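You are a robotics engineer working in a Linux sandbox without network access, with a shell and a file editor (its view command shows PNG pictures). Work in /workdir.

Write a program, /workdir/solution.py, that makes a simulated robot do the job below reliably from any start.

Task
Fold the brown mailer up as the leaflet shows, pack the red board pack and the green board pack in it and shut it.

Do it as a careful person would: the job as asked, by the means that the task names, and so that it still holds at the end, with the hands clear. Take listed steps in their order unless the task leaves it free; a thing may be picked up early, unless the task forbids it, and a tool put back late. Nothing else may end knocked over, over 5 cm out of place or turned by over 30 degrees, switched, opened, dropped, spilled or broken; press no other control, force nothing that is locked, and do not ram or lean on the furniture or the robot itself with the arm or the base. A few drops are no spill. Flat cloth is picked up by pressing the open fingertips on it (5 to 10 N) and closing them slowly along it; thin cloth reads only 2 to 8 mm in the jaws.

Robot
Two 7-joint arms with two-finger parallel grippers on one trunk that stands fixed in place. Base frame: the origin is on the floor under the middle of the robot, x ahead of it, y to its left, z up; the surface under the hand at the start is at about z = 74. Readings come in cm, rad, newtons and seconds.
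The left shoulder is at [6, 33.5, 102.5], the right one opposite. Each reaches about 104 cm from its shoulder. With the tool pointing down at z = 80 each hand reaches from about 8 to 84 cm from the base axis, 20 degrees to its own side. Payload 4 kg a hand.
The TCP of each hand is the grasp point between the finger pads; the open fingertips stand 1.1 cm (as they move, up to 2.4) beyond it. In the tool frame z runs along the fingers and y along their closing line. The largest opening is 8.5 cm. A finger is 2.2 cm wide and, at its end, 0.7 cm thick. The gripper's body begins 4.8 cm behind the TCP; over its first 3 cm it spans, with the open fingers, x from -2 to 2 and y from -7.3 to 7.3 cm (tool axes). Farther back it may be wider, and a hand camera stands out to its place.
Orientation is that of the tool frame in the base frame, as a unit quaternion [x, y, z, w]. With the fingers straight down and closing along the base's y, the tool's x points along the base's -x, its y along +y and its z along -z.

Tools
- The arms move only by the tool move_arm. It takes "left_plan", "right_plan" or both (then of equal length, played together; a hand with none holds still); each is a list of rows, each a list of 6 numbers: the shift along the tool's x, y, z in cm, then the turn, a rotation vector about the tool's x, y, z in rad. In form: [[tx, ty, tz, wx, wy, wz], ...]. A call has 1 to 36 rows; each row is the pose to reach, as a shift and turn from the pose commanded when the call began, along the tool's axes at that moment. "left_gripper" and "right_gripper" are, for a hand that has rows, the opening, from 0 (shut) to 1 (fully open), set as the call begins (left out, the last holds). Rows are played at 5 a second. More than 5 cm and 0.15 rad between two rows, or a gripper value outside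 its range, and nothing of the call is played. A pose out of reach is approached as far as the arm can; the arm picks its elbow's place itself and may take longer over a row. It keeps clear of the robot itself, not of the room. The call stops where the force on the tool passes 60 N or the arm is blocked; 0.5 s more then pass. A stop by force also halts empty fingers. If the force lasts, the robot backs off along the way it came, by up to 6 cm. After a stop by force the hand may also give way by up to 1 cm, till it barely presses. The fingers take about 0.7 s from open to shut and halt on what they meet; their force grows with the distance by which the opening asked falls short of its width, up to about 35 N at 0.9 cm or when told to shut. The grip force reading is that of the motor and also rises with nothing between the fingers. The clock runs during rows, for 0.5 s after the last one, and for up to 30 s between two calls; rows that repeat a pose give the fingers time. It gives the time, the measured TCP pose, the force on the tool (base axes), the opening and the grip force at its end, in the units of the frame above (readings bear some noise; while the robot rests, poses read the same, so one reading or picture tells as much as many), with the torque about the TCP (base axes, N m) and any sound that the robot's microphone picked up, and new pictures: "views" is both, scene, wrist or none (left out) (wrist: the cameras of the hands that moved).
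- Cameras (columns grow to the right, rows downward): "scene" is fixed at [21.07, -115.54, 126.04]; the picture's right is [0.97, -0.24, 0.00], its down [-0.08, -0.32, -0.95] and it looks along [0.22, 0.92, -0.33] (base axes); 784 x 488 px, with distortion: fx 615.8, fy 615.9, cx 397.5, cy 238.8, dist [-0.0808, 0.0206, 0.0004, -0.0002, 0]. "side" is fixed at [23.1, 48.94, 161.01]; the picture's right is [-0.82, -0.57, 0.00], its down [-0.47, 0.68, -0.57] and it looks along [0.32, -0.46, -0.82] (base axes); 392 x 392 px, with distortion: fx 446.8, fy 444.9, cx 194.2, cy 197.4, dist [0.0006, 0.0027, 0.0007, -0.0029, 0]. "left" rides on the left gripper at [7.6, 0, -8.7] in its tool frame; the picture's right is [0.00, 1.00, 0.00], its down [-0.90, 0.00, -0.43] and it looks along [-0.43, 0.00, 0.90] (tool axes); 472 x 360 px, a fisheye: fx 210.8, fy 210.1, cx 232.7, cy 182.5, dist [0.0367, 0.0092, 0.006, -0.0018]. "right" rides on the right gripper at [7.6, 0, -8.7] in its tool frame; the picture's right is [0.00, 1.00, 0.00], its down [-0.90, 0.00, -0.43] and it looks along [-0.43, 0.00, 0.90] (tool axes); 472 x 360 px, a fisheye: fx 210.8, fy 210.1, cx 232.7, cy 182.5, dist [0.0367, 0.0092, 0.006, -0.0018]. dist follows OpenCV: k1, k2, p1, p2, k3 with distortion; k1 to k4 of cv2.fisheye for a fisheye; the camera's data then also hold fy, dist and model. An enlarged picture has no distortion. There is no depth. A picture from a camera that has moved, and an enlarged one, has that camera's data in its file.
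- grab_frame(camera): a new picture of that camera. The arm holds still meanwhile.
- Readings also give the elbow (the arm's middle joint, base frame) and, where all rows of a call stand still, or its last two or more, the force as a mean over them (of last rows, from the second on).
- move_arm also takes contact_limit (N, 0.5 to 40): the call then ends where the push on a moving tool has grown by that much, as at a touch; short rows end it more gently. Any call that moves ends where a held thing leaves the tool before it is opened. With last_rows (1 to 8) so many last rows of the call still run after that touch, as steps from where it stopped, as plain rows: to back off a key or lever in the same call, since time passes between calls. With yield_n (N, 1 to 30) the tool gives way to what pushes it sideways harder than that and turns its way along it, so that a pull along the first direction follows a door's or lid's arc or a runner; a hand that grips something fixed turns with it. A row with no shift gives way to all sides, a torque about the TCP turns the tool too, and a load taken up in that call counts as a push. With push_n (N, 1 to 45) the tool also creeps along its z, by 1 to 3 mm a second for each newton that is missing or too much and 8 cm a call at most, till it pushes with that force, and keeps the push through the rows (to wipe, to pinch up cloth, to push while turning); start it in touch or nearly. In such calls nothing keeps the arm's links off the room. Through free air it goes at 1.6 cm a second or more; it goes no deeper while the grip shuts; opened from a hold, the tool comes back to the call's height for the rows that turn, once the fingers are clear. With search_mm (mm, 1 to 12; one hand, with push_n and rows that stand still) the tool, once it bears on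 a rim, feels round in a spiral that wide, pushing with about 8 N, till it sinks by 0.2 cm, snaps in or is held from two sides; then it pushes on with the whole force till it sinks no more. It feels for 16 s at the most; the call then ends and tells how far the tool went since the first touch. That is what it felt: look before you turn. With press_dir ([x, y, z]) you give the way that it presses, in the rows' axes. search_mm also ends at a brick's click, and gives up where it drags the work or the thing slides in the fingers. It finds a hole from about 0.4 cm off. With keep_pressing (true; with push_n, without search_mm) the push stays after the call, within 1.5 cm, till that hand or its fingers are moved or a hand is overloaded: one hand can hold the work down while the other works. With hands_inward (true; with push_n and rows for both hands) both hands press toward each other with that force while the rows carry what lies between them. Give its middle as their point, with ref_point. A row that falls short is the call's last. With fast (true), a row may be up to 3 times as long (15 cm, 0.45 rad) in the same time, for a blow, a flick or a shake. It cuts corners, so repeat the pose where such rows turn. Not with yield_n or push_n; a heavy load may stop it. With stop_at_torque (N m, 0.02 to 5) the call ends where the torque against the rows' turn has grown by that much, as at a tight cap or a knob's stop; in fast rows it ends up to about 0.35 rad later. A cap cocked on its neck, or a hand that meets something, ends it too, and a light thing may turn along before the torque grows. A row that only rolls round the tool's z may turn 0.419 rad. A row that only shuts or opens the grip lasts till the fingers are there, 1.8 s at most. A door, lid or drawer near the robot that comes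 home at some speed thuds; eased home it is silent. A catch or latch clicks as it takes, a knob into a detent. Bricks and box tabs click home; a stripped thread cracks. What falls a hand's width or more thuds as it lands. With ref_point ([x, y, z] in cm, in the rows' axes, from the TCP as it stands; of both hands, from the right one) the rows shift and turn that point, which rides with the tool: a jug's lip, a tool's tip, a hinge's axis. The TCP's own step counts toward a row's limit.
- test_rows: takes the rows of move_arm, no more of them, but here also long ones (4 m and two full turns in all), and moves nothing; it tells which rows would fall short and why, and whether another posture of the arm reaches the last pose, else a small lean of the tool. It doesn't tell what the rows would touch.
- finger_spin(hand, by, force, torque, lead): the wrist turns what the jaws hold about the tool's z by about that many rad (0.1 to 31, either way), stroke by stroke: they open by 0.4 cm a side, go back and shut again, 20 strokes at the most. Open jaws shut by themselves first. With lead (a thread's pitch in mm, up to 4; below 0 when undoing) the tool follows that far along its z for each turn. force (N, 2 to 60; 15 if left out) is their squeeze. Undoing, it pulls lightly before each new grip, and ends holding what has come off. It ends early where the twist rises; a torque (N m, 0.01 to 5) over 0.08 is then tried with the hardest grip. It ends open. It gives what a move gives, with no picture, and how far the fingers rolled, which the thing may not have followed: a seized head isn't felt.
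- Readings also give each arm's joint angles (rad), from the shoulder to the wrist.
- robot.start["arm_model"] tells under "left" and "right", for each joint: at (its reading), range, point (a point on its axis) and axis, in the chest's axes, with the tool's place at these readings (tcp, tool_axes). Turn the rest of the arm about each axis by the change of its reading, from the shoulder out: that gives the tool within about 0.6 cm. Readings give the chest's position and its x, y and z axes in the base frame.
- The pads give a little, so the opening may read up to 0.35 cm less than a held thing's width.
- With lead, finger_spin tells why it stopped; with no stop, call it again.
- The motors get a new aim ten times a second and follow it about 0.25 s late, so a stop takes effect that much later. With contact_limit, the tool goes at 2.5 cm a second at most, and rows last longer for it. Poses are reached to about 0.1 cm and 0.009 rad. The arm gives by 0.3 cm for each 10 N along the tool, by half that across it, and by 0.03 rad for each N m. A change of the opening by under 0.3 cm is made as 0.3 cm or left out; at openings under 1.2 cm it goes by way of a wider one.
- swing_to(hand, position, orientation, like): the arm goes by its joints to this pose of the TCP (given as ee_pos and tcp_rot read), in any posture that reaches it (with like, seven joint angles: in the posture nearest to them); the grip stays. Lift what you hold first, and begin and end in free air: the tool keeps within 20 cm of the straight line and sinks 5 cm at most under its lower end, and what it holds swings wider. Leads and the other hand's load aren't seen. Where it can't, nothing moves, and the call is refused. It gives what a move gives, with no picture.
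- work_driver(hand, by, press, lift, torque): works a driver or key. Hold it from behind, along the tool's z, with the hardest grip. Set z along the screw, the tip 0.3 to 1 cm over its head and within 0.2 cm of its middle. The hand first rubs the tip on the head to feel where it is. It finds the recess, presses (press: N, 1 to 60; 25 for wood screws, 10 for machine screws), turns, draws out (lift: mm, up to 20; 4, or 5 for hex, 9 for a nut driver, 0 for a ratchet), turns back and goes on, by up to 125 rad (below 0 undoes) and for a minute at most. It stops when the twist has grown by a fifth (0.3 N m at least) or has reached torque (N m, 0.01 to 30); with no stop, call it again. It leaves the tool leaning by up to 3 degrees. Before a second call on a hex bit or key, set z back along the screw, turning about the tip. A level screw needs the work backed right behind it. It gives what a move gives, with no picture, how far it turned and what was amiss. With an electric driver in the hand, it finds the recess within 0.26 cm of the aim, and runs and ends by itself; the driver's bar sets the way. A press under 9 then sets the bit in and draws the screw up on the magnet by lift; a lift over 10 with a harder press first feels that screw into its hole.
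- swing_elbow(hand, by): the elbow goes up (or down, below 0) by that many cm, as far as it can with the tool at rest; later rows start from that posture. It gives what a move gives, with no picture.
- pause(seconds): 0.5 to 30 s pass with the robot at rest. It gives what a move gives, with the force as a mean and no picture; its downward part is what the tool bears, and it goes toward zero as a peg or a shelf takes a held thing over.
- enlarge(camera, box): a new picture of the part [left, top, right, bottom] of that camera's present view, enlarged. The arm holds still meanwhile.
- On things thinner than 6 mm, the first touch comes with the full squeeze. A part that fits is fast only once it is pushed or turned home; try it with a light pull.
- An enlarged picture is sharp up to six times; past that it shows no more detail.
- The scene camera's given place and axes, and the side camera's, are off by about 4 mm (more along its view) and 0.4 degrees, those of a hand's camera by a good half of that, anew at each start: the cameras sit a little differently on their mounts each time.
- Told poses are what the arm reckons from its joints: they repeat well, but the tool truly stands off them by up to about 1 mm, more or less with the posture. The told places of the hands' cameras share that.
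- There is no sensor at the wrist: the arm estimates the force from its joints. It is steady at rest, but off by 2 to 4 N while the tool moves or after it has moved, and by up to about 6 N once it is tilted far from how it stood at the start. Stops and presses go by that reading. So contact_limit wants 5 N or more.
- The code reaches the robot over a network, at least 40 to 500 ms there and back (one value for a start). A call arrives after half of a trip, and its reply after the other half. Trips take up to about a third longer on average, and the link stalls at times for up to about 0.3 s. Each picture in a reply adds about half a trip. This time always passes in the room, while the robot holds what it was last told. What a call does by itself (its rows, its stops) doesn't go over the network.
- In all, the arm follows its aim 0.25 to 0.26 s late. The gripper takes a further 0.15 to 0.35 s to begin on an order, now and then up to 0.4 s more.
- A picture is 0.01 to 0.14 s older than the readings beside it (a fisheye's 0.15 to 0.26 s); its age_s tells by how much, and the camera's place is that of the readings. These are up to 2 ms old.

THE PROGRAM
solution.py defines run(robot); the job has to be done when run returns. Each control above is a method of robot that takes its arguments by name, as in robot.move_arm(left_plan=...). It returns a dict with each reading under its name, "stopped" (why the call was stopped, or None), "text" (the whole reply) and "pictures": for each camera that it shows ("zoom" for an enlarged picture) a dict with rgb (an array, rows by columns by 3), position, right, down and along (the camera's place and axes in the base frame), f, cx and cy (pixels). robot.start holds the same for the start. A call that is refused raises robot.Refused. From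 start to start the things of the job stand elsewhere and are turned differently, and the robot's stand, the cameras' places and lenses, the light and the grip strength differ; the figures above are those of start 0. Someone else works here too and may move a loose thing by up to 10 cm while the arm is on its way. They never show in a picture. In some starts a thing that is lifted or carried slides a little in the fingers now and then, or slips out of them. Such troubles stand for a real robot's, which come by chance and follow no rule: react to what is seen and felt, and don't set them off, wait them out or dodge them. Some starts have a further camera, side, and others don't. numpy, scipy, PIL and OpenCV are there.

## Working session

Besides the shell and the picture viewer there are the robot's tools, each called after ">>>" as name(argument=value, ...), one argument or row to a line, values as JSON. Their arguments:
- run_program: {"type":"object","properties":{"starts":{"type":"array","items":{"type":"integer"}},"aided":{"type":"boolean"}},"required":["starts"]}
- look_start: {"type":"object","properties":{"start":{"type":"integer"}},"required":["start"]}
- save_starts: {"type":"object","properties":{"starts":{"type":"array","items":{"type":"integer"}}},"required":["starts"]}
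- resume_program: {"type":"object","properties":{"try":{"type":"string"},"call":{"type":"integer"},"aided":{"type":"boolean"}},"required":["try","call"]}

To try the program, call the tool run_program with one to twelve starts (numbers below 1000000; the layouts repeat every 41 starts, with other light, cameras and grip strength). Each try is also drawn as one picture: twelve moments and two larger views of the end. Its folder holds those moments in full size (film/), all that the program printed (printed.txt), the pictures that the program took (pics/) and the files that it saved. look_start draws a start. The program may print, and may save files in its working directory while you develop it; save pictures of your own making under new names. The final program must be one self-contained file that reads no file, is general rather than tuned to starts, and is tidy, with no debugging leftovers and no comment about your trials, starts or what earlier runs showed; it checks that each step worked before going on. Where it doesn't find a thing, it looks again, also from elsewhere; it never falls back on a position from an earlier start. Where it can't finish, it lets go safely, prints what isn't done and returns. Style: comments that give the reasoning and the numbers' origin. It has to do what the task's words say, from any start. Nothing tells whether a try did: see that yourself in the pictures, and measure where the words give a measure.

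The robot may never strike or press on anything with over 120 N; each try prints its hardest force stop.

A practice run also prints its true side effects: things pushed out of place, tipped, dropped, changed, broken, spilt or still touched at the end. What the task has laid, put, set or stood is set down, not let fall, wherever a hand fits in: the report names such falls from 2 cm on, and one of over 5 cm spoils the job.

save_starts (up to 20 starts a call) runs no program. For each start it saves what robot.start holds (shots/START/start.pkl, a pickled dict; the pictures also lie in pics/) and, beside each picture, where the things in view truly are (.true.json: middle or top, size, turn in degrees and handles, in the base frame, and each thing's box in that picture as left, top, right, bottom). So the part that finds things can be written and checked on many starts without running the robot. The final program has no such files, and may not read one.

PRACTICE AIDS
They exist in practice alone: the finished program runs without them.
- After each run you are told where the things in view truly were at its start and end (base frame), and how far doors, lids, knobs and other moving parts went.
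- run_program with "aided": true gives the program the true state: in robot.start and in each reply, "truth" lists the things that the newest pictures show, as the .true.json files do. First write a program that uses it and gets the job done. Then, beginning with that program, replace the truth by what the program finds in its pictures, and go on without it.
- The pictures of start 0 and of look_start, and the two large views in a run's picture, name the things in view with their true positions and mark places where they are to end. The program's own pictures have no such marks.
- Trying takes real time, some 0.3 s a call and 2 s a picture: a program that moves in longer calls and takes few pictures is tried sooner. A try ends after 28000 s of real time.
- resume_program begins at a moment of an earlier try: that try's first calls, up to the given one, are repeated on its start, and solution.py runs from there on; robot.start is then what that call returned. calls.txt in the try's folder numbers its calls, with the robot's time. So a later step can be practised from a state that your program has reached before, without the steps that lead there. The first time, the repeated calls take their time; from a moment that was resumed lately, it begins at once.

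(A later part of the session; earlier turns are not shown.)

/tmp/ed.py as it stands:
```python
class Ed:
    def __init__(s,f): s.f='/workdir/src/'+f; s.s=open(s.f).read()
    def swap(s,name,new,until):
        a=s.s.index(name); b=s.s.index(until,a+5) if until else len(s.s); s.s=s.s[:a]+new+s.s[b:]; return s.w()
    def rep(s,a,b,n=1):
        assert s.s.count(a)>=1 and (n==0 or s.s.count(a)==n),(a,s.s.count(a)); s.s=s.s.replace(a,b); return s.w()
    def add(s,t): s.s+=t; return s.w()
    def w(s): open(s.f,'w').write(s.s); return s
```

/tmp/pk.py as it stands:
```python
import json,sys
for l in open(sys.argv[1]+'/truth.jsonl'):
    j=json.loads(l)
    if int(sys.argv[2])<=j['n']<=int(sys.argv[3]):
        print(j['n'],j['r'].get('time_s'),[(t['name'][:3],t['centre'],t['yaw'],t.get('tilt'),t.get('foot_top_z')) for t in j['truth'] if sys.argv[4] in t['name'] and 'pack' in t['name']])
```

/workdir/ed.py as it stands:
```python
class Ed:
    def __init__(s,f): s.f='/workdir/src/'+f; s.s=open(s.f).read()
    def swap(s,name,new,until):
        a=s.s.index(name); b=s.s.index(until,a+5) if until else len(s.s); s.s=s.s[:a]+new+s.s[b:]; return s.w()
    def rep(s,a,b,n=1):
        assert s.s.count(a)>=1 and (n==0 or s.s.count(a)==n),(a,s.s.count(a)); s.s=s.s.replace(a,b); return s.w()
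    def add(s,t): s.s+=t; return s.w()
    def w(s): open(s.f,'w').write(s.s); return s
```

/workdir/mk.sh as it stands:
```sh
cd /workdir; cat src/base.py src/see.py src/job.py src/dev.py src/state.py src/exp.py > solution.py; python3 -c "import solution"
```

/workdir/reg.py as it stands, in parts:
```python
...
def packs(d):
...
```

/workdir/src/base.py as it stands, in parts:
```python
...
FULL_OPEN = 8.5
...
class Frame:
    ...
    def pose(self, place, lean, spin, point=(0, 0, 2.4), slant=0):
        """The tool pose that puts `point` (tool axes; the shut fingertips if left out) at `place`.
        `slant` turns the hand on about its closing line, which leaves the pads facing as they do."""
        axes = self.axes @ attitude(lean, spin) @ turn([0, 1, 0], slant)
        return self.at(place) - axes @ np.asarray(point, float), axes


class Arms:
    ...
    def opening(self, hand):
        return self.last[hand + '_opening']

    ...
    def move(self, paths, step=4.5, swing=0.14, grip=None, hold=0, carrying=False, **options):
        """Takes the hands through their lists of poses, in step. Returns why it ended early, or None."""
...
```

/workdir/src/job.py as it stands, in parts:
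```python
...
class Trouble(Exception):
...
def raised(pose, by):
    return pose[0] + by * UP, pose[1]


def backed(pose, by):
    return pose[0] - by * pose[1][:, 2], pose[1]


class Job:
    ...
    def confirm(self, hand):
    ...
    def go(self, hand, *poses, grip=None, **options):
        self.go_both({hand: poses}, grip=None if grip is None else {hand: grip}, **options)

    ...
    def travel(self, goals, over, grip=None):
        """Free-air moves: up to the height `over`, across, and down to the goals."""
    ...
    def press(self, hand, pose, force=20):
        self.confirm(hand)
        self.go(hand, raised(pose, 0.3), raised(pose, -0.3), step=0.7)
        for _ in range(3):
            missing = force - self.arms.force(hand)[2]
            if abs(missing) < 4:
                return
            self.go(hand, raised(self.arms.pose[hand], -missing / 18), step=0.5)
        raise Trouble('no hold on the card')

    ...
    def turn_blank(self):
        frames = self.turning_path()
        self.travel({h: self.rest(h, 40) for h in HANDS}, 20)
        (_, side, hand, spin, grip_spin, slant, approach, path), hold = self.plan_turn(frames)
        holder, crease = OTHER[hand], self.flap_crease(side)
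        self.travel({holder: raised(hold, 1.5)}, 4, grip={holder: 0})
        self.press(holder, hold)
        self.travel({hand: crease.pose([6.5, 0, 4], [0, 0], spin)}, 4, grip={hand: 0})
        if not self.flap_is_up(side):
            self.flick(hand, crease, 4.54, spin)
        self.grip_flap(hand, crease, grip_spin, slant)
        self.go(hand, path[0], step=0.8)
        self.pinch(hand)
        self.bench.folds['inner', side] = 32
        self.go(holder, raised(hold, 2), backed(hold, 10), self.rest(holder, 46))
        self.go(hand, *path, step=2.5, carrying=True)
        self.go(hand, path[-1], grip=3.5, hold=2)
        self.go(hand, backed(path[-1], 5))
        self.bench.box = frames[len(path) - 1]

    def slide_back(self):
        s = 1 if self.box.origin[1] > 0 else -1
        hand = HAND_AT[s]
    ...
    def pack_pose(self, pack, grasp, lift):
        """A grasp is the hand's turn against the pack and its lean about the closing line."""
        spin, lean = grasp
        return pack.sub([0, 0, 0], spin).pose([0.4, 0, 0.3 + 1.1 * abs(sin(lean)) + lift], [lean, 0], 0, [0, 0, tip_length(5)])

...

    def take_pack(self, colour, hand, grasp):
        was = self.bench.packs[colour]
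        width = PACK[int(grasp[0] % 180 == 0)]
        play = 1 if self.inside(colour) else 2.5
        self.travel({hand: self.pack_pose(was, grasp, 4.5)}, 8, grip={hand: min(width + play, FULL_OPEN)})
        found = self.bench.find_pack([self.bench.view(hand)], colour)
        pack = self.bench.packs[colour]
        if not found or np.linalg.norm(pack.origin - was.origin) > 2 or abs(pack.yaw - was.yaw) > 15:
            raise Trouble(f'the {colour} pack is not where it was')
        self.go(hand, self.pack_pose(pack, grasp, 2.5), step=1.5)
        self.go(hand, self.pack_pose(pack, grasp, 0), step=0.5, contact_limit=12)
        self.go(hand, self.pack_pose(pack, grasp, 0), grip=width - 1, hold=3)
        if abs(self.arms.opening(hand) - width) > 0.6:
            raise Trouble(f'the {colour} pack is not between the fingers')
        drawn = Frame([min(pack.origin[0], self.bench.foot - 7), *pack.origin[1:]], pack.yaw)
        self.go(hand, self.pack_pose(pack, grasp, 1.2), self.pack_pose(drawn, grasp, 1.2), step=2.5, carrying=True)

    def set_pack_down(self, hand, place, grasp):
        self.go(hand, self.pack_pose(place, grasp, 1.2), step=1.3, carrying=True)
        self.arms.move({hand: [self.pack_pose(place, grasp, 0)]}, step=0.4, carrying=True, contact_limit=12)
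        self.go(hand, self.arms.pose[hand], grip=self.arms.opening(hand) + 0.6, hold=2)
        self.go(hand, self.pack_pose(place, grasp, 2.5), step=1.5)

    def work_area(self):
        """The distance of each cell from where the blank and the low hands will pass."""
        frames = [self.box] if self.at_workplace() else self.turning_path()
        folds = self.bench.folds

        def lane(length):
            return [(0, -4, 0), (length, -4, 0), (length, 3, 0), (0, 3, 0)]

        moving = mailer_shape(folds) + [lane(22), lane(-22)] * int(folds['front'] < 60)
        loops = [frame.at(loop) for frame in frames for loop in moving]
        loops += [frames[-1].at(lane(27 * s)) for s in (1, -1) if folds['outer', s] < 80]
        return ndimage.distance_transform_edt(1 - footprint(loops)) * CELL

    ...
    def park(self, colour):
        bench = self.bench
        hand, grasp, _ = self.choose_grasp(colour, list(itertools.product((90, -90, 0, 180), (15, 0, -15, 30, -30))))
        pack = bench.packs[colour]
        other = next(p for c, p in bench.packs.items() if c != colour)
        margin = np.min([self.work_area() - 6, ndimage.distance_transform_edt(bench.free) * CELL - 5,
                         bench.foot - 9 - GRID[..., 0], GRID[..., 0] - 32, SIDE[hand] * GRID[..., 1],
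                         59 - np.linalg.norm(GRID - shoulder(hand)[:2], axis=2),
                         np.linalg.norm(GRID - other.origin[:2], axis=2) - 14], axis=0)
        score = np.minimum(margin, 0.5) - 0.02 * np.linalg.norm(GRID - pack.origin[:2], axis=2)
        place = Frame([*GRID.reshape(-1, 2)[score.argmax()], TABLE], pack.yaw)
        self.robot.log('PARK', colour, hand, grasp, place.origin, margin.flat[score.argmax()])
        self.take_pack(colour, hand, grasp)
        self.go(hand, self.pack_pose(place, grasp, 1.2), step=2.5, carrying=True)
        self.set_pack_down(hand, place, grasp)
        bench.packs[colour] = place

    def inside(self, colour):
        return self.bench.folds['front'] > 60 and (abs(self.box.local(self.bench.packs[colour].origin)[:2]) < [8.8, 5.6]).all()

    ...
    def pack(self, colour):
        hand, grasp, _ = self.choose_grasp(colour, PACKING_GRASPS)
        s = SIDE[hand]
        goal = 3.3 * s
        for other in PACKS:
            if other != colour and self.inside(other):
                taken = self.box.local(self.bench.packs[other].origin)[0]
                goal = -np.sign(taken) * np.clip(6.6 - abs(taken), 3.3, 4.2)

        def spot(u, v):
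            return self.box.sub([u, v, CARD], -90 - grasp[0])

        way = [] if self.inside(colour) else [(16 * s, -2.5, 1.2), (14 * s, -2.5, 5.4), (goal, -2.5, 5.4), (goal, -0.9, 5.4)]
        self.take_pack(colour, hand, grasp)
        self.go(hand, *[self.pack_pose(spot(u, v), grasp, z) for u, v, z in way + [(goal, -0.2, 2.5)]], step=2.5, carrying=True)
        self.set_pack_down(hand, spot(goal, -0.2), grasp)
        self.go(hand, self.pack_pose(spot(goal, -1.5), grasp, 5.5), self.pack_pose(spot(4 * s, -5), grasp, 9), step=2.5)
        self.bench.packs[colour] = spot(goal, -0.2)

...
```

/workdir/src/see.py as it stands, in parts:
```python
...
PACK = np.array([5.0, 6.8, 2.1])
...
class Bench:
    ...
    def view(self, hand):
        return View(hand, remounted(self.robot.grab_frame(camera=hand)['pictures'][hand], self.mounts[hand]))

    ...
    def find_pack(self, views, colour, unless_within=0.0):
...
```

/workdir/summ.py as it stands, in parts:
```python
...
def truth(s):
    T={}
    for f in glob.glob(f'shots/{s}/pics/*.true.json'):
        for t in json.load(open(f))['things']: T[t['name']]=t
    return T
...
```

```bash
cd /workdir && python3 /tmp/pk.py runs/046_start7 13 32 red; python3 - <<'E'
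import json
for l in open('/workdir/runs/046_start7/truth.jsonl'):
    j=json.loads(l)
    if j['n'] in(15,18,19): print([t for t in j['truth'] if 'red' in t['name']], j['r']['left_tcp_rot'], j['r']['left_gripper_force'], j['r']['left_torque'])
E
ls runs/046_start7/pics | sed -n 20,40p
```

```text
13 37.0 [('red', [69.8, 32.1, 75.0], -114.0, 0, [74.0, 76.1])]
14 40.0 [('red', [69.8, 32.1, 75.0], -114.0, 0, [74.0, 76.1])]
15 43.0 [('red', [67.9, 35.3, 75.0], -113.0, 0, [74.0, 76.1])]
16 None [('red', [67.0, 36.7, 75.0], -110.0, 0, [74.0, 76.1])]
17 44.3 [('red', [67.0, 36.7, 75.0], -110.0, 0, [74.0, 76.1])]
18 45.9 [('red', [67.0, 36.7, 75.0], -110.0, 0, [74.0, 76.1])]
19 52.1 [('red', [67.0, 36.7, 75.0], -110.0, 0, [74.0, 76.1])]
20 53.1 [('red', [66.6, 35.5, 75.0], -111.0, 0, [74.0, 76.1])]
21 54.1 [('red', [66.6, 35.5, 75.0], -111.0, 0, [74.0, 76.1])]
22 54.9 [('red', [66.6, 35.5, 75.0], -111.0, 0, [74.0, 76.1])]
23 56.5 [('red', [66.6, 35.5, 75.0], -111.0, 0, [74.0, 76.1])]
24 58.1 [('red', [66.6, 35.5, 75.0], -111.0, 0, [74.0, 76.1])]
25 58.9 [('red', [66.6, 35.5, 75.0], -111.0, 0, [74.0, 76.1])]
26 61.3 [('red', [66.6, 35.5, 75.0], -111.0, 0, [74.0, 76.1])]
27 64.0 [('red', [66.6, 35.5, 75.0], -111.0, 0, [74.0, 76.1])]
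28 None [('red', [66.6, 35.5, 75.0], -111.0, 0, [74.0, 76.1])]
29 None [('red', [66.6, 35.5, 75.0], -111.0, 0, [74.0, 76.1])]
30 67.4 [('red', [66.6, 35.5, 75.0], -111.0, 0, [74.0, 76.1])]
31 70.1 [('red', [66.6, 35.5, 75.0], -111.0, 0, [74.0, 76.1])]
32 None [('red', [66.6, 35.5, 75.0], -111.0, 0, [74.0, 76.1])]
[{'name': 'red board pack', 'centre': [67.9, 35.3, 75.0], 'size': [5.0, 6.8, 2.1], 'yaw': -113.0, 'tilt': 0, 'foot_top_z': [74.0, 76.1]}] [0.979, -0.204, -0.002, 0.001] 0.0 [-0.11, 0.19, -0.14]
[{'name': 'red board pack', 'centre': [67.0, 36.7, 75.0], 'size': [5.0, 6.8, 2.1], 'yaw': -110.0, 'tilt': 0, 'foot_top_z': [74.0, 76.1]}] [0.978, -0.21, 0.005, -0.01] 4.8 [0.59, -0.21, 0.04]
[{'name': 'red board pack', 'centre': [67.0, 36.7, 75.0], 'size': [5.0, 6.8, 2.1], 'yaw': -110.0, 'tilt': 0, 'foot_top_z': [74.0, 76.1]}] [0.977, -0.21, 0.007, -0.021] 8.6 [0.64, -0.28, -0.25]
016_right.png
022_left.json
022_left.png
037_left.json
037_left.png
038_right.json
038_right.png
042_right.json
042_right.png
057_left.json
057_left.png
058_right.json
058_right.png
067_right.json
067_right.png
100_left.json
100_left.png
101_right.json
101_right.png
108_right.json
108_right.png
```

```bash
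cd /workdir && cat > /tmp/e5.py <<'E'
from ed import Ed
j=Ed('job.py')
j.swap('''    def take_pack''','''    def take_pack(self, colour, hand, grasp):
        pack = self.bench.packs[colour]
        width = PACK[int(grasp[0] % 180 == 0)]
        play = 1 if self.inside(colour) else 2.5
        self.travel({hand: self.pack_pose(pack, grasp, 4.5)}, 8, grip={hand: min(width + play, FULL_OPEN)})
        for shift, lift in ((2, 2.5), (0.7, None)):
            found = self.bench.find_pack([self.bench.view(hand)], colour)
            was, pack = pack, self.bench.packs[colour]
            if not found or np.linalg.norm(pack.origin - was.origin) > shift or abs(pack.yaw - was.yaw) > 15:
                raise Trouble(f'the {colour} pack is not where it was')
            if lift:
                self.go(hand, self.pack_pose(pack, grasp, lift), step=1.5, hold=2)
        self.go(hand, self.pack_pose(pack, grasp, 0), step=0.5, contact_limit=12)
        self.go(hand, self.pack_pose(pack, grasp, 0), grip=width - 1, hold=3)
        if abs(self.arms.opening(hand) - width) > 0.4:
            raise Trouble(f'the {colour} pack is not between the fingers')
        drawn = Frame([min(pack.origin[0], self.bench.foot - 7), *pack.origin[1:]], pack.yaw)
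        self.go(hand, self.pack_pose(pack, grasp, 1.2), self.pack_pose(drawn, grasp, 1.2), step=2.5, carrying=True)

    def set_pack_down(self, hand, place, grasp):
        goal = self.pack_pose(place, grasp, 0)
        above = raised(goal, min(2.5, self.arms.pose[hand][0][2] - goal[0][2]))
        self.arms.move({hand: [above, goal]}, step=0.45, carrying=True, contact_limit=12)
        if self.arms.pose[hand][0][2] > goal[0][2] + 1.7:
            return False
        self.go(hand, self.arms.pose[hand], grip=self.arms.grip[hand] + 1.6, hold=2)
        self.go(hand, raised(goal, 2.5), step=1.5)
        return True

''','''    def work_area''')
j.rep('''        self.set_pack_down(hand, place, grasp)
        bench.packs''','''        if not self.set_pack_down(hand, place, grasp):
            raise Trouble(f'the {colour} pack does not reach the table')
        bench.packs''')
j.swap('''        way = [] if self.inside''','''        was = self.bench.packs[colour]
        stops = [(16 * s, -2.5, 1.2), (14 * s, -2.5, 6.8), (goal, -1.9, 6.8), (goal, -0.9, 4.8)]
        way = [self.pack_pose(spot(u, v), grasp, lift) for u, v, lift in stops]
        self.take_pack(colour, hand, grasp)
        if not self.inside(colour):
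            self.go(hand, *way, step=2.5, carrying=True)
        if not self.set_pack_down(hand, spot(goal, -0.2), grasp):
            self.go(hand, *way[::-1], self.pack_pose(was, grasp, 1.2), step=2.5, carrying=True)
            self.set_pack_down(hand, was, grasp)
            raise Trouble(f'the {colour} pack does not reach the bottom of the box')
''','''        self.go(hand, self.pack_pose(spot(goal, -1.5)''')
j.rep('''        self.go(hand, path[-1], grip=3.5, hold=2)
        self.go(hand, backed(path[-1], 5))
        self.bench.box = frames[len(path) - 1]
''','''        self.bench.box = frames[len(path) - 1]
        self.go(hand, path[-1], grip=3.5, hold=2)
        self.go(hand, backed(path[-1], 3))
''')
j.rep('''        self.confirm(hand)
        self.go(hand, raised(pose, 0.3)''','''        self.go(hand, raised(pose, 0.3)''').rep('''            if abs(missing) < 4:
                return
''','''            if abs(missing) < 4:
                return self.confirm(hand)
''')
E
PYTHONPATH=. python3 /tmp/e5.py; ./mk.sh
```

```text
(no output)
```

>>> run_program(
  starts=[18,3,4,0,11,16],
  aided=true,
)

```text
start 18: the program ran to its end; ended at 736 s after 336 calls; force stops 0; side effects: none; picture: runs/047_start18/film.png
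truly, at the start (base frame, cm): brown mailer middle [48.7, -4.5, 74.1], turned 59.0 degrees; red board pack middle [44.8, 27.5, 75.0], turned -95.0 degrees; brown mailer inside top [48.4, -4.2, 74.2], turned 59.0 degrees; green board pack middle [53.4, -22.8, 75.0], turned 98.0 degrees; brown mailer left front ear middle [49.8, -17.9, 74.1], turned to -0.0 degrees (shut 90.0, open 0.0); brown mailer left outer wall middle [43.0, -14.1, 74.1], turned to -0.0 degrees (shut 90.0, open 0.0); brown mailer left wall top middle [41.7, -16.3, 74.1], turned to 0.0 degrees (shut 90.0, open 0.0); brown mailer left inner wall middle [40.4, -18.5, 74.1], turned to 0.0 degrees (shut 90.0, open 0.0); brown mailer front wall middle [55.5, -8.5, 74.1], turned to 0.0 degrees (shut 90.0, open 0.0); brown mailer right inner wall middle [57.1, 9.6, 74.1], turned to 0.0 degrees (shut 90.0, open 0.0); brown mailer right back ear middle [47.7, 9.0, 74.1], turned to 0.0 degrees (shut 90.0, open 0.0); brown mailer right wall top middle [55.8, 7.4, 74.1], turned to 0.0 degrees (shut 90.0, open 0.0); brown mailer right outer wall middle [54.5, 5.2, 74.1], turned to -0.0 degrees (shut 90.0, open 0.0); brown mailer left back ear middle [36.4, -9.9, 74.1], turned to 0.0 degrees (shut 90.0, open 0.0); brown mailer right lid wing middle [39.9, 12.1, 74.1], turned to 0.0 degrees (shut 90.0, open 0.0); leaflet middle [76.0, 6.5, 87.3], turned -84.0 degrees
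truly, at the end (base frame, cm): brown mailer middle [47.2, -0.9, 74.1], turned 88.0 degrees; red board pack middle [47.4, 2.5, 75.2], turned -92.0 degrees; brown mailer inside top [46.8, -0.9, 74.2], turned 88.0 degrees; green board pack middle [47.4, -4.2, 75.2], turned 88.0 degrees; brown mailer left wall top middle [46.9, -9.5, 78.8], turned to 91.7 degrees (shut 90.0, open 0.0); brown mailer right wall top middle [47.4, 7.7, 78.8], turned to 91.5 degrees (shut 90.0, open 0.0); brown mailer left outer wall middle [46.9, -9.7, 76.5], turned to 89.4 degrees (shut 90.0, open 0.0); brown mailer left front ear middle [50.1, -9.6, 76.3], turned to 89.5 degrees (shut 90.0, open 0.0); brown mailer left lid wing middle [47.1, -8.9, 76.9], turned to 88.0 degrees (shut 90.0, open 0.0); brown mailer left inner wall middle [46.9, -9.2, 76.5], turned to 88.1 degrees (shut 90.0, open 0.0); brown mailer left back ear middle [43.8, -9.4, 76.3], turned to 89.5 degrees (shut 90.0, open 0.0); brown mailer right outer wall middle [47.4, 8.0, 76.5], turned to 89.5 degrees (shut 90.0, open 0.0); brown mailer right front ear middle [50.6, 7.6, 76.3], turned to 89.5 degrees (shut 90.0, open 0.0); brown mailer right lid wing middle [47.6, 7.2, 76.9], turned to 88.0 degrees (shut 90.0, open 0.0); brown mailer right inner wall middle [47.4, 7.5, 76.5], turned to 88.8 degrees (shut 90.0, open 0.0); brown mailer right back ear middle [44.3, 7.8, 76.3], turned to 89.5 degrees (shut 90.0, open 0.0)
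truly, parts that move: brown mailer left front ear turns from 90 (shut) to 0 (open) degrees: -0 at the start, -27.7 to 154.9 on the way, 89.5 at the end; brown mailer left outer wall turns from 90 (shut) to 0 (open) degrees: -0 at the start, -0.2 to 90.5 on the way, 89.4 at the end; brown mailer left wall top turns from 90 (shut) to 0 (open) degrees: 0 at the start, 0 to 131.8 on the way, 91.7 at the end; brown mailer left inner wall turns from 90 (shut) to 0 (open) degrees: 0 at the start, -25.2 to 99.8 on the way, 88.1 at the end; brown mailer front wall turns from 90 (shut) to 0 (open) degrees: 0 at the start, 0 to 149.4 on the way, 89.6 at the end; brown mailer right inner wall turns from 90 (shut) to 0 (open) degrees: 0 at the start, -25.5 to 105.2 on the way, 88.8 at the end; brown mailer right back ear turns from 90 (shut) to 0 (open) degrees: 0 at the start, -27.1 to 151.4 on the way, 89.5 at the end; brown mailer right wall top turns from 90 (shut) to 0 (open) degrees: 0 at the start, 0 to 134 on the way, 91.5 at the end

start 3: the program ran to its end; ended at 681 s after 325 calls; force stops 0; side effects: none; picture: runs/047_start3/film.png
truly, at the start (base frame, cm): brown mailer middle [44.7, 15.9, 74.1], turned 128.0 degrees; red board pack middle [48.9, 41.7, 75.0], turned 162.0 degrees; brown mailer inside top [44.4, 15.6, 74.2], turned 128.0 degrees; green board pack middle [53.3, -26.9, 75.0], turned 165.0 degrees; brown mailer right front ear middle [44.0, 29.4, 74.1], turned to -0.0 degrees (shut 90.0, open 0.0); brown mailer front wall middle [50.9, 20.8, 74.1], turned to 0.0 degrees (shut 90.0, open 0.0); brown mailer right wall top middle [36.1, 26.7, 74.1], turned to 0.0 degrees (shut 90.0, open 0.0); brown mailer right outer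 wall middle [37.7, 24.7, 74.1], turned to 0.0 degrees (shut 90.0, open 0.0); brown mailer right inner wall middle [34.6, 28.7, 74.1], turned to 0.0 degrees (shut 90.0, open 0.0); brown mailer left lid wing middle [38.1, -1.7, 74.1], turned to 0.0 degrees (shut 90.0, open 0.0); brown mailer left back ear middle [45.4, 2.4, 74.1], turned to 0.0 degrees (shut 90.0, open 0.0); brown mailer lid middle [32.3, 6.1, 74.1], turned to -0.0 degrees (shut 90.0, open 0.0); brown mailer tuck flap middle [26.4, 1.5, 74.1], turned to -0.0 degrees (shut 90.0, open 0.0); brown mailer back wall middle [38.4, 11.0, 74.1], turned to -0.0 degrees (shut 90.0, open 0.0); brown mailer right back ear middle [31.7, 19.7, 74.1], turned to 0.0 degrees (shut 90.0, open 0.0); brown mailer left front ear middle [57.6, 12.1, 74.1], turned to -0.0 degrees (shut 90.0, open 0.0)
truly, at the end (base frame, cm): brown mailer middle [50.8, 1.0, 74.1], turned 91.0 degrees; red board pack middle [51.0, 4.6, 75.2], turned -89.0 degrees; brown mailer inside top [50.4, 1.0, 74.2], turned 91.0 degrees; green board pack middle [51.2, -2.4, 75.2], turned 91.0 degrees; brown mailer right wall top middle [50.6, 9.7, 78.8], turned to 90.1 degrees (shut 90.0, open 0.0); brown mailer left wall top middle [51.0, -7.6, 78.8], turned to 89.7 degrees (shut 90.0, open 0.0); brown mailer right outer wall middle [50.6, 9.9, 76.5], turned to 89.5 degrees (shut 90.0, open 0.0); brown mailer right lid wing middle [50.8, 9.1, 76.9], turned to 87.3 degrees (shut 90.0, open 0.0); brown mailer right inner wall middle [50.6, 9.4, 76.5], turned to 90.2 degrees (shut 90.0, open 0.0); brown mailer right back ear middle [47.5, 9.6, 76.2], turned to 89.5 degrees (shut 90.0, open 0.0); brown mailer right front ear middle [53.8, 9.7, 76.3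], turned to 89.5 degrees (shut 90.0, open 0.0); brown mailer left outer wall middle [51.0, -7.8, 76.5], turned to 89.4 degrees (shut 90.0, open 0.0); brown mailer left lid wing middle [51.1, -7.0, 76.9], turned to 88.4 degrees (shut 90.0, open 0.0); brown mailer left inner wall middle [50.9, -7.3, 76.5], turned to 89.7 degrees (shut 90.0, open 0.0); brown mailer left back ear middle [47.8, -7.6, 76.2], turned to 89.5 degrees (shut 90.0, open 0.0); brown mailer left front ear middle [54.2, -7.5, 76.3], turned to 89.5 degrees (shut 90.0, open 0.0)
truly, parts that move: brown mailer right front ear turns from 90 (shut) to 0 (open) degrees: -0 at the start, -27.7 to 159.4 on the way, 89.5 at the end; brown mailer front wall turns from 90 (shut) to 0 (open) degrees: 0 at the start, 0 to 149.7 on the way, 89.4 at the end; brown mailer right wall top turns from 90 (shut) to 0 (open) degrees: 0 at the start, 0 to 130.6 on the way, 90.1 at the end; brown mailer right outer wall turns from 90 (shut) to 0 (open) degrees: 0 at the start, -0.1 to 90.5 on the way, 89.5 at the end; brown mailer right inner wall turns from 90 (shut) to 0 (open) degrees: 0 at the start, -26.7 to 104.9 on the way, 90.2 at the end; brown mailer left lid wing turns from 90 (shut) to 0 (open) degrees: 0 at the start, 0 to 154.1 on the way, 88.4 at the end; brown mailer left back ear turns from 90 (shut) to 0 (open) degrees: 0 at the start, -21.7 to 152.3 on the way, 89.5 at the end; brown mailer lid turns from 90 (shut) to 0 (open) degrees: -0 at the start, -14.5 to 91.1 on the way, 91.1 at the end

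start 4: the program ran to its end; ended at 667 s after 336 calls; force stops 0; side effects: none; picture: runs/047_start4/film.png
truly, at the start (base frame, cm): brown mailer middle [54.8, -3.5, 74.1], turned -48.0 degrees; red board pack middle [50.2, 26.5, 75.0], turned 130.0 degrees; brown mailer inside top [55.1, -3.3, 74.2], turned -48.0 degrees; green board pack middle [63.3, -35.5, 75.0], turned 46.0 degrees; brown mailer left back ear middle [53.2, 9.9, 74.1], turned to 0.0 degrees (shut 90.0, open 0.0); brown mailer left lid wing middle [60.1, 14.4, 74.1], turned to 0.0 degrees (shut 90.0, open 0.0); brown mailer left inner wall middle [43.8, 8.6, 74.1], turned to 0.0 degrees (shut 90.0, open 0.0); brown mailer left wall top middle [45.5, 6.7, 74.1], turned to 0.0 degrees (shut 90.0, open 0.0); brown mailer left outer wall middle [47.3, 4.8, 74.1], turned to -0.0 degrees (shut 90.0, open 0.0); brown mailer lid middle [66.5, 7.1, 74.1], turned to -0.0 degrees (shut 90.0, open 0.0); brown mailer back wall middle [60.7, 1.8, 74.1], turned to -0.0 degrees (shut 90.0, open 0.0); brown mailer left front ear middle [41.6, -0.6, 74.1], turned to -0.0 degrees (shut 90.0, open 0.0); brown mailer tuck flap middle [72.1, 12.1, 74.1], turned to -0.0 degrees (shut 90.0, open 0.0); brown mailer right front ear middle [56.4, -16.9, 74.1], turned to -0.0 degrees (shut 90.0, open 0.0); brown mailer front wall middle [48.9, -8.9, 74.1], turned to 0.0 degrees (shut 90.0, open 0.0); brown mailer right outer wall middle [62.3, -11.8, 74.1], turned to -0.0 degrees (shut 90.0, open 0.0)
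truly, at the end (base frame, cm): brown mailer middle [50.6, 0.8, 74.1], turned 91.0 degrees; red board pack middle [51.0, 4.1, 75.2], turned 91.0 degrees; brown mailer inside top [50.2, 0.8, 74.2], turned 91.0 degrees; green board pack middle [51.0, -2.6, 75.2], turned 90.0 degrees; brown mailer right wall top middle [50.5, 9.4, 78.8], turned to 91.1 degrees (shut 90.0, open 0.0); brown mailer left wall top middle [50.7, -7.9, 78.8], turned to 89.9 degrees (shut 90.0, open 0.0); brown mailer right outer wall middle [50.5, 9.6, 76.5], turned to 89.5 degrees (shut 90.0, open 0.0); brown mailer right lid wing middle [50.7, 8.9, 76.9], turned to 87.3 degrees (shut 90.0, open 0.0); brown mailer right inner wall middle [50.5, 9.2, 76.5], turned to 89.2 degrees (shut 90.0, open 0.0); brown mailer right back ear middle [47.4, 9.3, 76.2], turned to 89.5 degrees (shut 90.0, open 0.0); brown mailer right front ear middle [53.7, 9.4, 76.3], turned to 89.5 degrees (shut 90.0, open 0.0); brown mailer left outer wall middle [50.7, -8.1, 76.5], turned to 89.4 degrees (shut 90.0, open 0.0); brown mailer left lid wing middle [50.9, -7.3, 76.9], turned to 88.0 degrees (shut 90.0, open 0.0); brown mailer left inner wall middle [50.7, -7.6, 76.5], turned to 89.9 degrees (shut 90.0, open 0.0); brown mailer left back ear middle [47.6, -7.9, 76.2], turned to 89.5 degrees (shut 90.0, open 0.0); brown mailer left front ear middle [53.9, -7.8, 76.3], turned to 89.5 degrees (shut 90.0, open 0.0)
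truly, parts that move: brown mailer left back ear turns from 90 (shut) to 0 (open) degrees: 0 at the start, -20.8 to 153.3 on the way, 89.5 at the end; brown mailer left lid wing turns from 90 (shut) to 0 (open) degrees: 0 at the start, 0 to 151 on the way, 88 at the end; brown mailer left inner wall turns from 90 (shut) to 0 (open) degrees: 0 at the start, -12.7 to 91.2 on the way, 89.9 at the end; brown mailer left wall top turns from 90 (shut) to 0 (open) degrees: 0 at the start, 0 to 121.2 on the way, 89.9 at the end; brown mailer left outer wall turns from 90 (shut) to 0 (open) degrees: -0 at the start, -0.2 to 90.5 on the way, 89.4 at the end; brown mailer lid turns from 90 (shut) to 0 (open) degrees: -0 at the start, -15.3 to 91.1 on the way, 91.1 at the end; brown mailer back wall turns from 90 (shut) to 0 (open) degrees: -0 at the start, -0 to 149.5 on the way, 90.5 at the end; brown mailer left front ear turns from 90 (shut) to 0 (open) degrees: -0 at the start, -27.7 to 156.2 on the way, 89.5 at the end

start 0: the program crashed; ended at 224 s after 105 calls; force stops 0; side effects: none; picture: runs/047_start0/film.png
truly, at the start (base frame, cm): brown mailer middle [47.8, -4.2, 74.1], turned -96.0 degrees; red board pack middle [43.7, 27.6, 75.0], turned 54.0 degrees; brown mailer inside top [48.2, -4.2, 74.2], turned -96.0 degrees; green board pack middle [41.0, -28.1, 75.0], turned -8.0 degrees; brown mailer right inner wall middle [46.0, -20.4, 74.1], turned to 0.0 degrees (shut 90.0, open 0.0); brown mailer right wall top middle [46.3, -17.9, 74.1], turned to 0.0 degrees (shut 90.0, open 0.0); brown mailer right outer wall middle [46.6, -15.3, 74.1], turned to -0.0 degrees (shut 90.0, open 0.0); brown mailer right back ear middle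 [54.4, -16.0, 74.1], turned to 0.0 degrees (shut 90.0, open 0.0); brown mailer right front ear middle [38.9, -14.3, 74.1], turned to -0.0 degrees (shut 90.0, open 0.0); brown mailer right lid wing middle [62.7, -15.6, 74.1], turned to 0.0 degrees (shut 90.0, open 0.0); brown mailer back wall middle [55.7, -5.0, 74.1], turned to -0.0 degrees (shut 90.0, open 0.0); brown mailer left inner wall middle [49.6, 12.0, 74.1], turned to 0.0 degrees (shut 90.0, open 0.0); brown mailer left front ear middle [41.3, 7.6, 74.1], turned to -0.0 degrees (shut 90.0, open 0.0); brown mailer left wall top middle [49.3, 9.5, 74.1], turned to 0.0 degrees (shut 90.0, open 0.0); brown mailer left outer wall middle [49.0, 7.0, 74.1], turned to -0.0 degrees (shut 90.0, open 0.0); brown mailer front wall middle [40.0, -3.3, 74.1], turned to 0.0 degrees (shut 90.0, open 0.0)
truly, at the end (base frame, cm): brown mailer middle [50.1, -0.9, 74.1], turned 96.0 degrees; red board pack middle [41.5, 30.5, 75.0], turned 54.0 degrees; brown mailer inside top [49.7, -1.0, 74.2], turned 96.0 degrees; green board pack middle [41.1, -33.0, 75.0], turned -8.0 degrees; brown mailer left inner wall middle [51.7, -16.9, 75.1], turned to 24.4 degrees (shut 90.0, open 0.0); brown mailer left wall top middle [51.5, -14.6, 74.1], turned to 0.7 degrees (shut 90.0, open 0.0); brown mailer left outer wall middle [51.2, -12.1, 74.1], turned to 0.1 degrees (shut 90.0, open 0.0); brown mailer left back ear middle [43.4, -12.7, 74.1], turned to 0.3 degrees (shut 90.0, open 0.0); brown mailer left front ear middle [59.0, -11.1, 74.1], turned to 0.5 degrees (shut 90.0, open 0.0); brown mailer right inner wall middle [48.5, 15.0, 75.3], turned to 27.3 degrees (shut 90.0, open 0.0); brown mailer left lid wing middle [35.1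, -12.2, 74.1], turned to 0.2 degrees (shut 90.0, open 0.0); brown mailer right wall top middle [48.7, 12.8, 74.2], turned to 1.3 degrees (shut 90.0, open 0.0); brown mailer right outer wall middle [49.0, 10.2, 74.1], turned to 0.8 degrees (shut 90.0, open 0.0); brown mailer back wall middle [42.2, -1.7, 74.1], turned to -0.4 degrees (shut 90.0, open 0.0); brown mailer right front ear middle [56.8, 10.8, 74.1], turned to 0.5 degrees (shut 90.0, open 0.0); brown mailer right back ear middle [41.3, 9.3, 74.2], turned to 0.9 degrees (shut 90.0, open 0.0)
truly, parts that move: brown mailer right inner wall turns from 90 (shut) to 0 (open) degrees: 0 at the start, 0 to 51.7 on the way, 27.3 at the end; brown mailer right wall top turns from 90 (shut) to 0 (open) degrees: 0 at the start, 0 to 12.7 on the way, 1.3 at the end; brown mailer right outer wall turns from 90 (shut) to 0 (open) degrees: -0 at the start, -0.1 to 13 on the way, 0.8 at the end; brown mailer right back ear turns from 90 (shut) to 0 (open) degrees: 0 at the start, 0 to 1 on the way, 0.9 at the end; brown mailer right front ear turns from 90 (shut) to 0 (open) degrees: -0 at the start, -0 to 0.5 on the way, 0.5 at the end; brown mailer right lid wing turns from 90 (shut) to 0 (open) degrees: 0 at the start, 0 to 0.5 on the way, 0.5 at the end; brown mailer back wall turns from 90 (shut) to 0 (open) degrees: -0 at the start, -0.6 to 0.4 on the way, -0.4 at the end; brown mailer left inner wall turns from 90 (shut) to 0 (open) degrees: 0 at the start, 0 to 48.6 on the way, 24.4 at the end
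Traceback (most recent call last):
  File "solution.py", line 1370, in run
    J.work()
    ~~~~~~^^
  File "solution.py", line 1266, in work
    self.fold('front wall', self.front_wall, {'front': 87})
    ~~~~~~~~~^^^^^^^^^^^^^^^^^^^^^^^^^^^^^^^^^^^^^^^^^^^^^^
  File "solution.py", line 1262, in fold
    self.achieve(what, act, hoped=angles, done=lambda: self.arms.clicks >= clicks and all(
    ~~~~~~~~~~~~^^^^^^^^^^^^^^^^^^^^^^^^^^^^^^^^^^^^^^^^^^^^^^^^^^^^^^^^^^^^^^^^^^^^^^^^^^
  File "solution.py", line 1257, in achieve
    self.arrange()
    ~~~~~~~~~~~~^^
  File "solution.py", line 1253, in arrange
    self.attempt('turning', self.turn_blank)
    ~~~~~~~~~~~~^^^^^^^^^^^^^^^^^^^^^^^^^^^^
  File "solution.py", line 1241, in attempt
    self.look(dict(hoped), wanted)
    ~~~~~~~~~^^^^^^^^^^^^^^^^^^^^^
  File "solution.py", line 660, in look
    self.settle()
    ~~~~~~~~~~~^^
  File "solution.py", line 641, in settle
    self.arms.swing(hand, raised(self.rest(hand), 8), POSTURE)
    ~~~~~~~~~~~~~~~^^^^^^^^^^^^^^^^^^^^^^^^^^^^^^^^^^^^^^^^^^^
  File "solution.py", line 148, in swing
    self.last = self.robot.swing_to(hand=hand, position=pose[0].tolist(), like=np.radians(joints).tolist(),
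                ~~~~~~~~~~~~~~~~~~~^^^^^^^^^^^^^^^^^^^^^^^^^^^^^^^^^^^^^^^^^^^^^^^^^^^^^^^^^^^^^^^^^^^^^^^^
  File "solution.py", line 1303, in call
    r=fn(**kw); s.n+=1; s.note(r,name); return r
Refused: it found no way there; nothing moved

start 11: the program ran to its end; ended at 775 s after 388 calls; force stops 0; side effects: none; picture: runs/047_start11/film.png
truly, at the start (base frame, cm): brown mailer middle [51.9, -0.8, 74.1], turned -69.0 degrees; red board pack middle [40.8, 25.9, 75.0], turned -125.0 degrees; brown mailer inside top [52.2, -0.7, 74.2], turned -69.0 degrees; green board pack middle [66.5, -19.2, 75.0], turned -158.0 degrees; brown mailer right front ear middle [48.5, -13.9, 74.1], turned to -0.0 degrees (shut 90.0, open 0.0); brown mailer right inner wall middle [57.7, -16.1, 74.1], turned to 0.0 degrees (shut 90.0, open 0.0); brown mailer right wall top middle [56.8, -13.7, 74.1], turned to 0.0 degrees (shut 90.0, open 0.0); brown mailer left inner wall middle [46.1, 14.5, 74.1], turned to 0.0 degrees (shut 90.0, open 0.0); brown mailer left wall top middle [47.0, 12.1, 74.1], turned to 0.0 degrees (shut 90.0, open 0.0); brown mailer right outer wall middle [55.8, -11.3, 74.1], turned to -0.0 degrees (shut 90.0, open 0.0); brown mailer left outer wall middle [47.9, 9.7, 74.1], turned to -0.0 degrees (shut 90.0, open 0.0); brown mailer left front ear middle [40.7, 6.7, 74.1], turned to -0.0 degrees (shut 90.0, open 0.0); brown mailer left back ear middle [55.3, 12.3, 74.1], turned to 0.0 degrees (shut 90.0, open 0.0); brown mailer front wall middle [44.5, -3.6, 74.1], turned to 0.0 degrees (shut 90.0, open 0.0); brown mailer right back ear middle [63.1, -8.3, 74.1], turned to 0.0 degrees (shut 90.0, open 0.0); brown mailer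 left lid wing middle [63.4, 14.0, 74.1], turned to 0.0 degrees (shut 90.0, open 0.0)
truly, at the end (base frame, cm): brown mailer middle [50.6, -0.8, 74.1], turned 89.0 degrees; red board pack middle [50.9, 2.7, 75.2], turned -91.0 degrees; brown mailer inside top [50.2, -0.8, 74.2], turned 89.0 degrees; green board pack middle [50.8, -4.1, 75.2], turned -91.0 degrees; brown mailer left wall top middle [50.4, -9.5, 78.8], turned to 90.5 degrees (shut 90.0, open 0.0); brown mailer right wall top middle [50.7, 7.8, 78.8], turned to 91.3 degrees (shut 90.0, open 0.0); brown mailer left outer wall middle [50.4, -9.7, 76.5], turned to 89.4 degrees (shut 90.0, open 0.0); brown mailer left lid wing middle [50.6, -8.9, 76.9], turned to 87.8 degrees (shut 90.0, open 0.0); brown mailer left inner wall middle [50.4, -9.2, 76.5], turned to 89.4 degrees (shut 90.0, open 0.0); brown mailer left front ear middle [53.6, -9.5, 76.3], turned to 89.5 degrees (shut 90.0, open 0.0); brown mailer left back ear middle [47.2, -9.4, 76.2], turned to 89.5 degrees (shut 90.0, open 0.0); brown mailer right outer wall middle [50.7, 8.0, 76.5], turned to 89.5 degrees (shut 90.0, open 0.0); brown mailer right lid wing middle [50.9, 7.2, 76.9], turned to 87.3 degrees (shut 90.0, open 0.0); brown mailer right inner wall middle [50.7, 7.5, 76.5], turned to 89.0 degrees (shut 90.0, open 0.0); brown mailer right back ear middle [47.6, 7.8, 76.2], turned to 89.5 degrees (shut 90.0, open 0.0); brown mailer right front ear middle [53.9, 7.7, 76.3], turned to 89.5 degrees (shut 90.0, open 0.0)
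truly, parts that move: brown mailer right front ear turns from 90 (shut) to 0 (open) degrees: -0 at the start, -27.7 to 156.6 on the way, 89.5 at the end; brown mailer right inner wall turns from 90 (shut) to 0 (open) degrees: 0 at the start, -24.8 to 102.9 on the way, 89 at the end; brown mailer right wall top turns from 90 (shut) to 0 (open) degrees: 0 at the start, 0 to 133.4 on the way, 91.3 at the end; brown mailer left inner wall turns from 90 (shut) to 0 (open) degrees: 0 at the start, -23.1 to 105 on the way, 89.4 at the end; brown mailer left wall top turns from 90 (shut) to 0 (open) degrees: 0 at the start, -0.1 to 128 on the way, 90.5 at the end; brown mailer right outer wall turns from 90 (shut) to 0 (open) degrees: -0 at the start, -0.2 to 90.5 on the way, 89.5 at the end; brown mailer left outer wall turns from 90 (shut) to 0 (open) degrees: -0 at the start, -0.2 to 90.5 on the way, 89.4 at the end; brown mailer left front ear turns from 90 (shut) to 0 (open) degrees: -0 at the start, -27.7 to 155.7 on the way, 89.5 at the end

start 16: the program ran to its end; ended at 147 s after 94 calls; force stops 0; side effects: none; picture: runs/047_start16/film.png
truly, at the start (base frame, cm): brown mailer middle [56.7, 0.8, 74.1], turned 36.0 degrees; red board pack middle [51.3, 27.6, 75.0], turned -111.0 degrees; brown mailer inside top [56.5, 1.1, 74.2], turned 36.0 degrees; green board pack middle [77.8, -19.8, 75.0], turned -63.0 degrees; brown mailer tuck flap middle [43.2, 19.7, 74.1], turned to 0.0 degrees (shut 90.0, open 0.0); brown mailer right lid wing middle [55.3, 19.5, 74.1], turned to 0.0 degrees (shut 90.0, open 0.0); brown mailer lid middle [47.5, 13.6, 74.1], turned to -0.0 degrees (shut 90.0, open 0.0); brown mailer left front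 ear middle [52.3, -12.0, 74.1], turned to -0.0 degrees (shut 90.0, open 0.0); brown mailer left inner wall middle [43.5, -8.7, 74.1], turned to 0.0 degrees (shut 90.0, open 0.0); brown mailer left wall top middle [45.5, -7.2, 74.1], turned to 0.0 degrees (shut 90.0, open 0.0); brown mailer right back ear middle [61.2, 13.5, 74.1], turned to 0.0 degrees (shut 90.0, open 0.0); brown mailer left outer wall middle [47.6, -5.7, 74.1], turned to -0.0 degrees (shut 90.0, open 0.0); brown mailer back wall middle [52.1, 7.2, 74.1], turned to -0.0 degrees (shut 90.0, open 0.0); brown mailer left lid wing middle [39.5, 8.2, 74.1], turned to 0.0 degrees (shut 90.0, open 0.0); brown mailer front wall middle [61.4, -5.7, 74.1], turned to 0.0 degrees (shut 90.0, open 0.0); brown mailer left back ear middle [43.2, 0.7, 74.1], turned to 0.0 degrees (shut 90.0, open 0.0)
truly, at the end (base frame, cm): brown mailer middle [56.7, 0.8, 74.1], turned 36.0 degrees; red board pack middle [51.3, 27.6, 75.0], turned -111.0 degrees; brown mailer inside top [56.5, 1.1, 74.2], turned 36.0 degrees; green board pack middle [77.8, -19.8, 75.0], turned -63.0 degrees; brown mailer right lid wing middle [55.3, 19.5, 74.1], turned to 0.0 degrees (shut 90.0, open 0.0); brown mailer tuck flap middle [43.2, 19.7, 74.1], turned to 0.0 degrees (shut 90.0, open 0.0); brown mailer lid middle [47.5, 13.6, 74.1], turned to -0.0 degrees (shut 90.0, open 0.0); brown mailer left front ear middle [52.3, -12.0, 74.1], turned to -0.0 degrees (shut 90.0, open 0.0); brown mailer right back ear middle [61.2, 13.5, 74.1], turned to 0.0 degrees (shut 90.0, open 0.0); brown mailer left inner wall middle [43.5, -8.7, 74.1], turned to 0.0 degrees (shut 90.0, open 0.0); brown mailer back wall middle [52.1, 7.2, 74.1], turned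 to -0.0 degrees (shut 90.0, open 0.0); brown mailer left wall top middle [45.5, -7.2, 74.1], turned to 0.0 degrees (shut 90.0, open 0.0); brown mailer left outer wall middle [47.6, -5.7, 74.1], turned to -0.0 degrees (shut 90.0, open 0.0); brown mailer left lid wing middle [39.5, 8.2, 74.1], turned to 0.0 degrees (shut 90.0, open 0.0); brown mailer front wall middle [61.4, -5.7, 74.1], turned to 0.0 degrees (shut 90.0, open 0.0); brown mailer right outer wall middle [65.8, 7.3, 74.1], turned to -0.0 degrees (shut 90.0, open 0.0)
truly, parts that move: brown mailer tuck flap turns from 90 (shut) to 0 (open) degrees: 0 at the start, 0 to 0 on the way, 0 at the end; brown mailer right lid wing turns from 90 (shut) to 0 (open) degrees: 0 at the start, 0 to 0 on the way, 0 at the end; brown mailer lid turns from 90 (shut) to 0 (open) degrees: -0 at the start, -0 to -0 on the way, -0 at the end; brown mailer left front ear turns from 90 (shut) to 0 (open) degrees: -0 at the start, -0 to -0 on the way, -0 at the end; brown mailer left inner wall turns from 90 (shut) to 0 (open) degrees: 0 at the start, 0 to 0 on the way, 0 at the end; brown mailer left wall top turns from 90 (shut) to 0 (open) degrees: 0 at the start, 0 to 0 on the way, 0 at the end; brown mailer right back ear turns from 90 (shut) to 0 (open) degrees: 0 at the start, 0 to 0 on the way, 0 at the end; brown mailer left outer wall turns from 90 (shut) to 0 (open) degrees: -0 at the start, -0 to -0 on the way, -0 at the end
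```

```bash
cd /workdir; ./sm 47 'TROUBLE|DONE|PLAN|PARK|HOLD' | cut -c1-1100; ./sm 47 confirm | cut -c1-600 | sed 's/confirm //g'
```

```text
== 047_start0
PARK red left (-90,15) [41.5 30.5 74. ] 0.5192024052026492;PARK green right (90,15) [ 41. -33.  74.] 0.5;PLAN 33.0 -1 left 0 -90 0 21 36 8 8;HOLD 2.6 [-10.    0.    2.8] [ -3. -25. -96.];PLAN 38.0 1 left 0 90 0 26 27 -2 10;PLAN 38.0 1 left 180 90 0 26 27 10 10;HOLD 2.6 [-17.7   0.    2.8] [  7. -24. -75.];
Refused: it found no way there; nothing moved
== 047_start11
PARK green right (-90,15) [ 64.  -26.5  74. ] 0.5;PLAN 31.0 1 right 0 90 0 19 34 7 7;HOLD 2.6 [-10.3  -0.2   2.8] [16. 19. 51.];PLAN 37.0 -1 right 0 -90 0 25 26 -2 9;PLAN 37.0 -1 right 180 -90 0 25 26 9 9;HOLD 2.6 [-17.8  -0.3   2.8] [24.  7. 15.];PLAN 57.0 1 left 0 -90 0 12 12 5 5;HOLD 2.6 [-10.    0.    2.8] [ -3. -25. -96.];TROUBLE back wall the mailer is not where it was;DONE 775.0;
== 047_start16
PARK red left (-90,15) [51.5 33.5 74. ] 0.5;TROUBLE parking the red pack the red pack is not where it was;PARK red left (-90,15) [51.  33.5 74. ] 0.5;TROUBLE parking the red pack the red pack is not where it was;PARK red left (-90,15) [51.  33.5 74. ] 0.5;TROUBLE parking the red pack the red pack is not where it was;PARK red left (-90,15) [51.  33.5 74. ] 0.5;TROUBLE parking the red pack the red pack is not where it was;PARK red left (-90,15) [51.  33.5 74. ] 0.5;TROUBLE parking the red pack the red pack is not where it was;TROUBLE end parking the red pack;
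== 047_start18
PARK red left (-90,15) [44.5 33.5 74. ] 0.5;PARK green right (90,15) [ 56.5 -29.5  74. ] 0.5;TROUBLE parking the green pack the green pack is not where it was;PLAN 30.1 1 left 0 -90 0 16 16 6 6;HOLD 2.6 [-9.7  0.   2.8] [-21.  13. 149.];DONE 735.7;
== 047_start3
PARK green right (90,15) [ 53.5 -33.5  74. ] 0.5;PLAN 37.0 -1 right 0 90 0 17 17 7 7;HOLD 2.6 [-9.6  0.   2.8] [20. 15. 38.];DONE 680.6;
== 047_start4
PARK red left (90,15) [50.  33.5 74. ] 0.5;TROUBLE parking the red pack the red pack is not where it was;PARK red left (90,15) [44.5 33.  74. ] 0.5;PLAN 42.0 -1 right 0 -90 0 30 31 11 11;PLAN 42.0 -1 right 180 -90 0 30 31 11 11;PLAN 38.3 -1 left 180 90 22 31 31 11 11;HOLD 2.6 [-10.   -0.3   2.8] [ 17. -19. -83.];DONE 666.5;
== 047_start0
[-0.07,0.05,-0.0] 0.9;[-0.14,0.1,0.25] 0.71;
Refused: it found no way there; nothing moved
== 047_start11
[0.04,-0.26,0.37] 0.8;[-0.01,-0.08,-0.35] 0.7;[0.28,0.11,0.83] 0.57;[0.63,-0.46,-0.26] 0.79;[0.48,0.14,-1.76] 0.37;[0.12,0.18,-0.04] 0.64;[-0.25,0.11,1.14] 0.56;[-0.27,0.08,1.34] 0.51;[-0.07,0.08,-0.25] 0.86;[0.01,-0.24,0.31] 0.94;[0.02,0.26,0.1] 0.85;[-0.07,-0.11,0.51] 0.59;
== 047_start16

== 047_start18
[0.01,0.11,0.15] 0.86;[-0.75,0.41,-0.37] 0.91;[0.06,0.16,-0.27] 0.78;[-0.24,-0.13,-1.87] 0.42;[-0.22,0.14,0.68] 0.7;[-0.24,0.17,0.72] 0.75;[0.01,-0.05,-0.17] 0.78;[0.04,-0.16,-0.04] 0.98;[-0.04,0.11,-0.01] 0.97;[-0.01,-0.12,-0.28] 0.87;
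== 047_start3
[0.18,-0.06,-0.13] 0.8;[-0.01,0.16,-0.06] 0.95;[0.5,-0.03,1.62] 0.67;[0.15,0.11,0.15] 0.67;[-0.29,0.13,1.03] 0.62;[-0.29,0.1,1.06] 0.62;[0.04,0.12,-0.14] 0.83;[0.05,-0.22,-0.09] 0.96;[0.04,0.1,0.06] 0.93;[-0.12,-0.13,0.43] 0.83;
== 047_start4
[0.02,0.06,-0.11] 0.93;[-1.3,-0.37,-0.12] 0.57;[0.18,-0.08,0.42] 0.63;[-0.11,-0.08,-0.71] 0.49;[-0.26,0.29,0.99] 0.61;[-0.29,0.35,1.02] 0.64;[-0.1,0.0,0.13] 0.75;[-0.05,-0.24,-0.0] 0.96;[-0.05,0.1,0.12] 0.99;[-0.02,-0.02,-0.11] 0.8;
```

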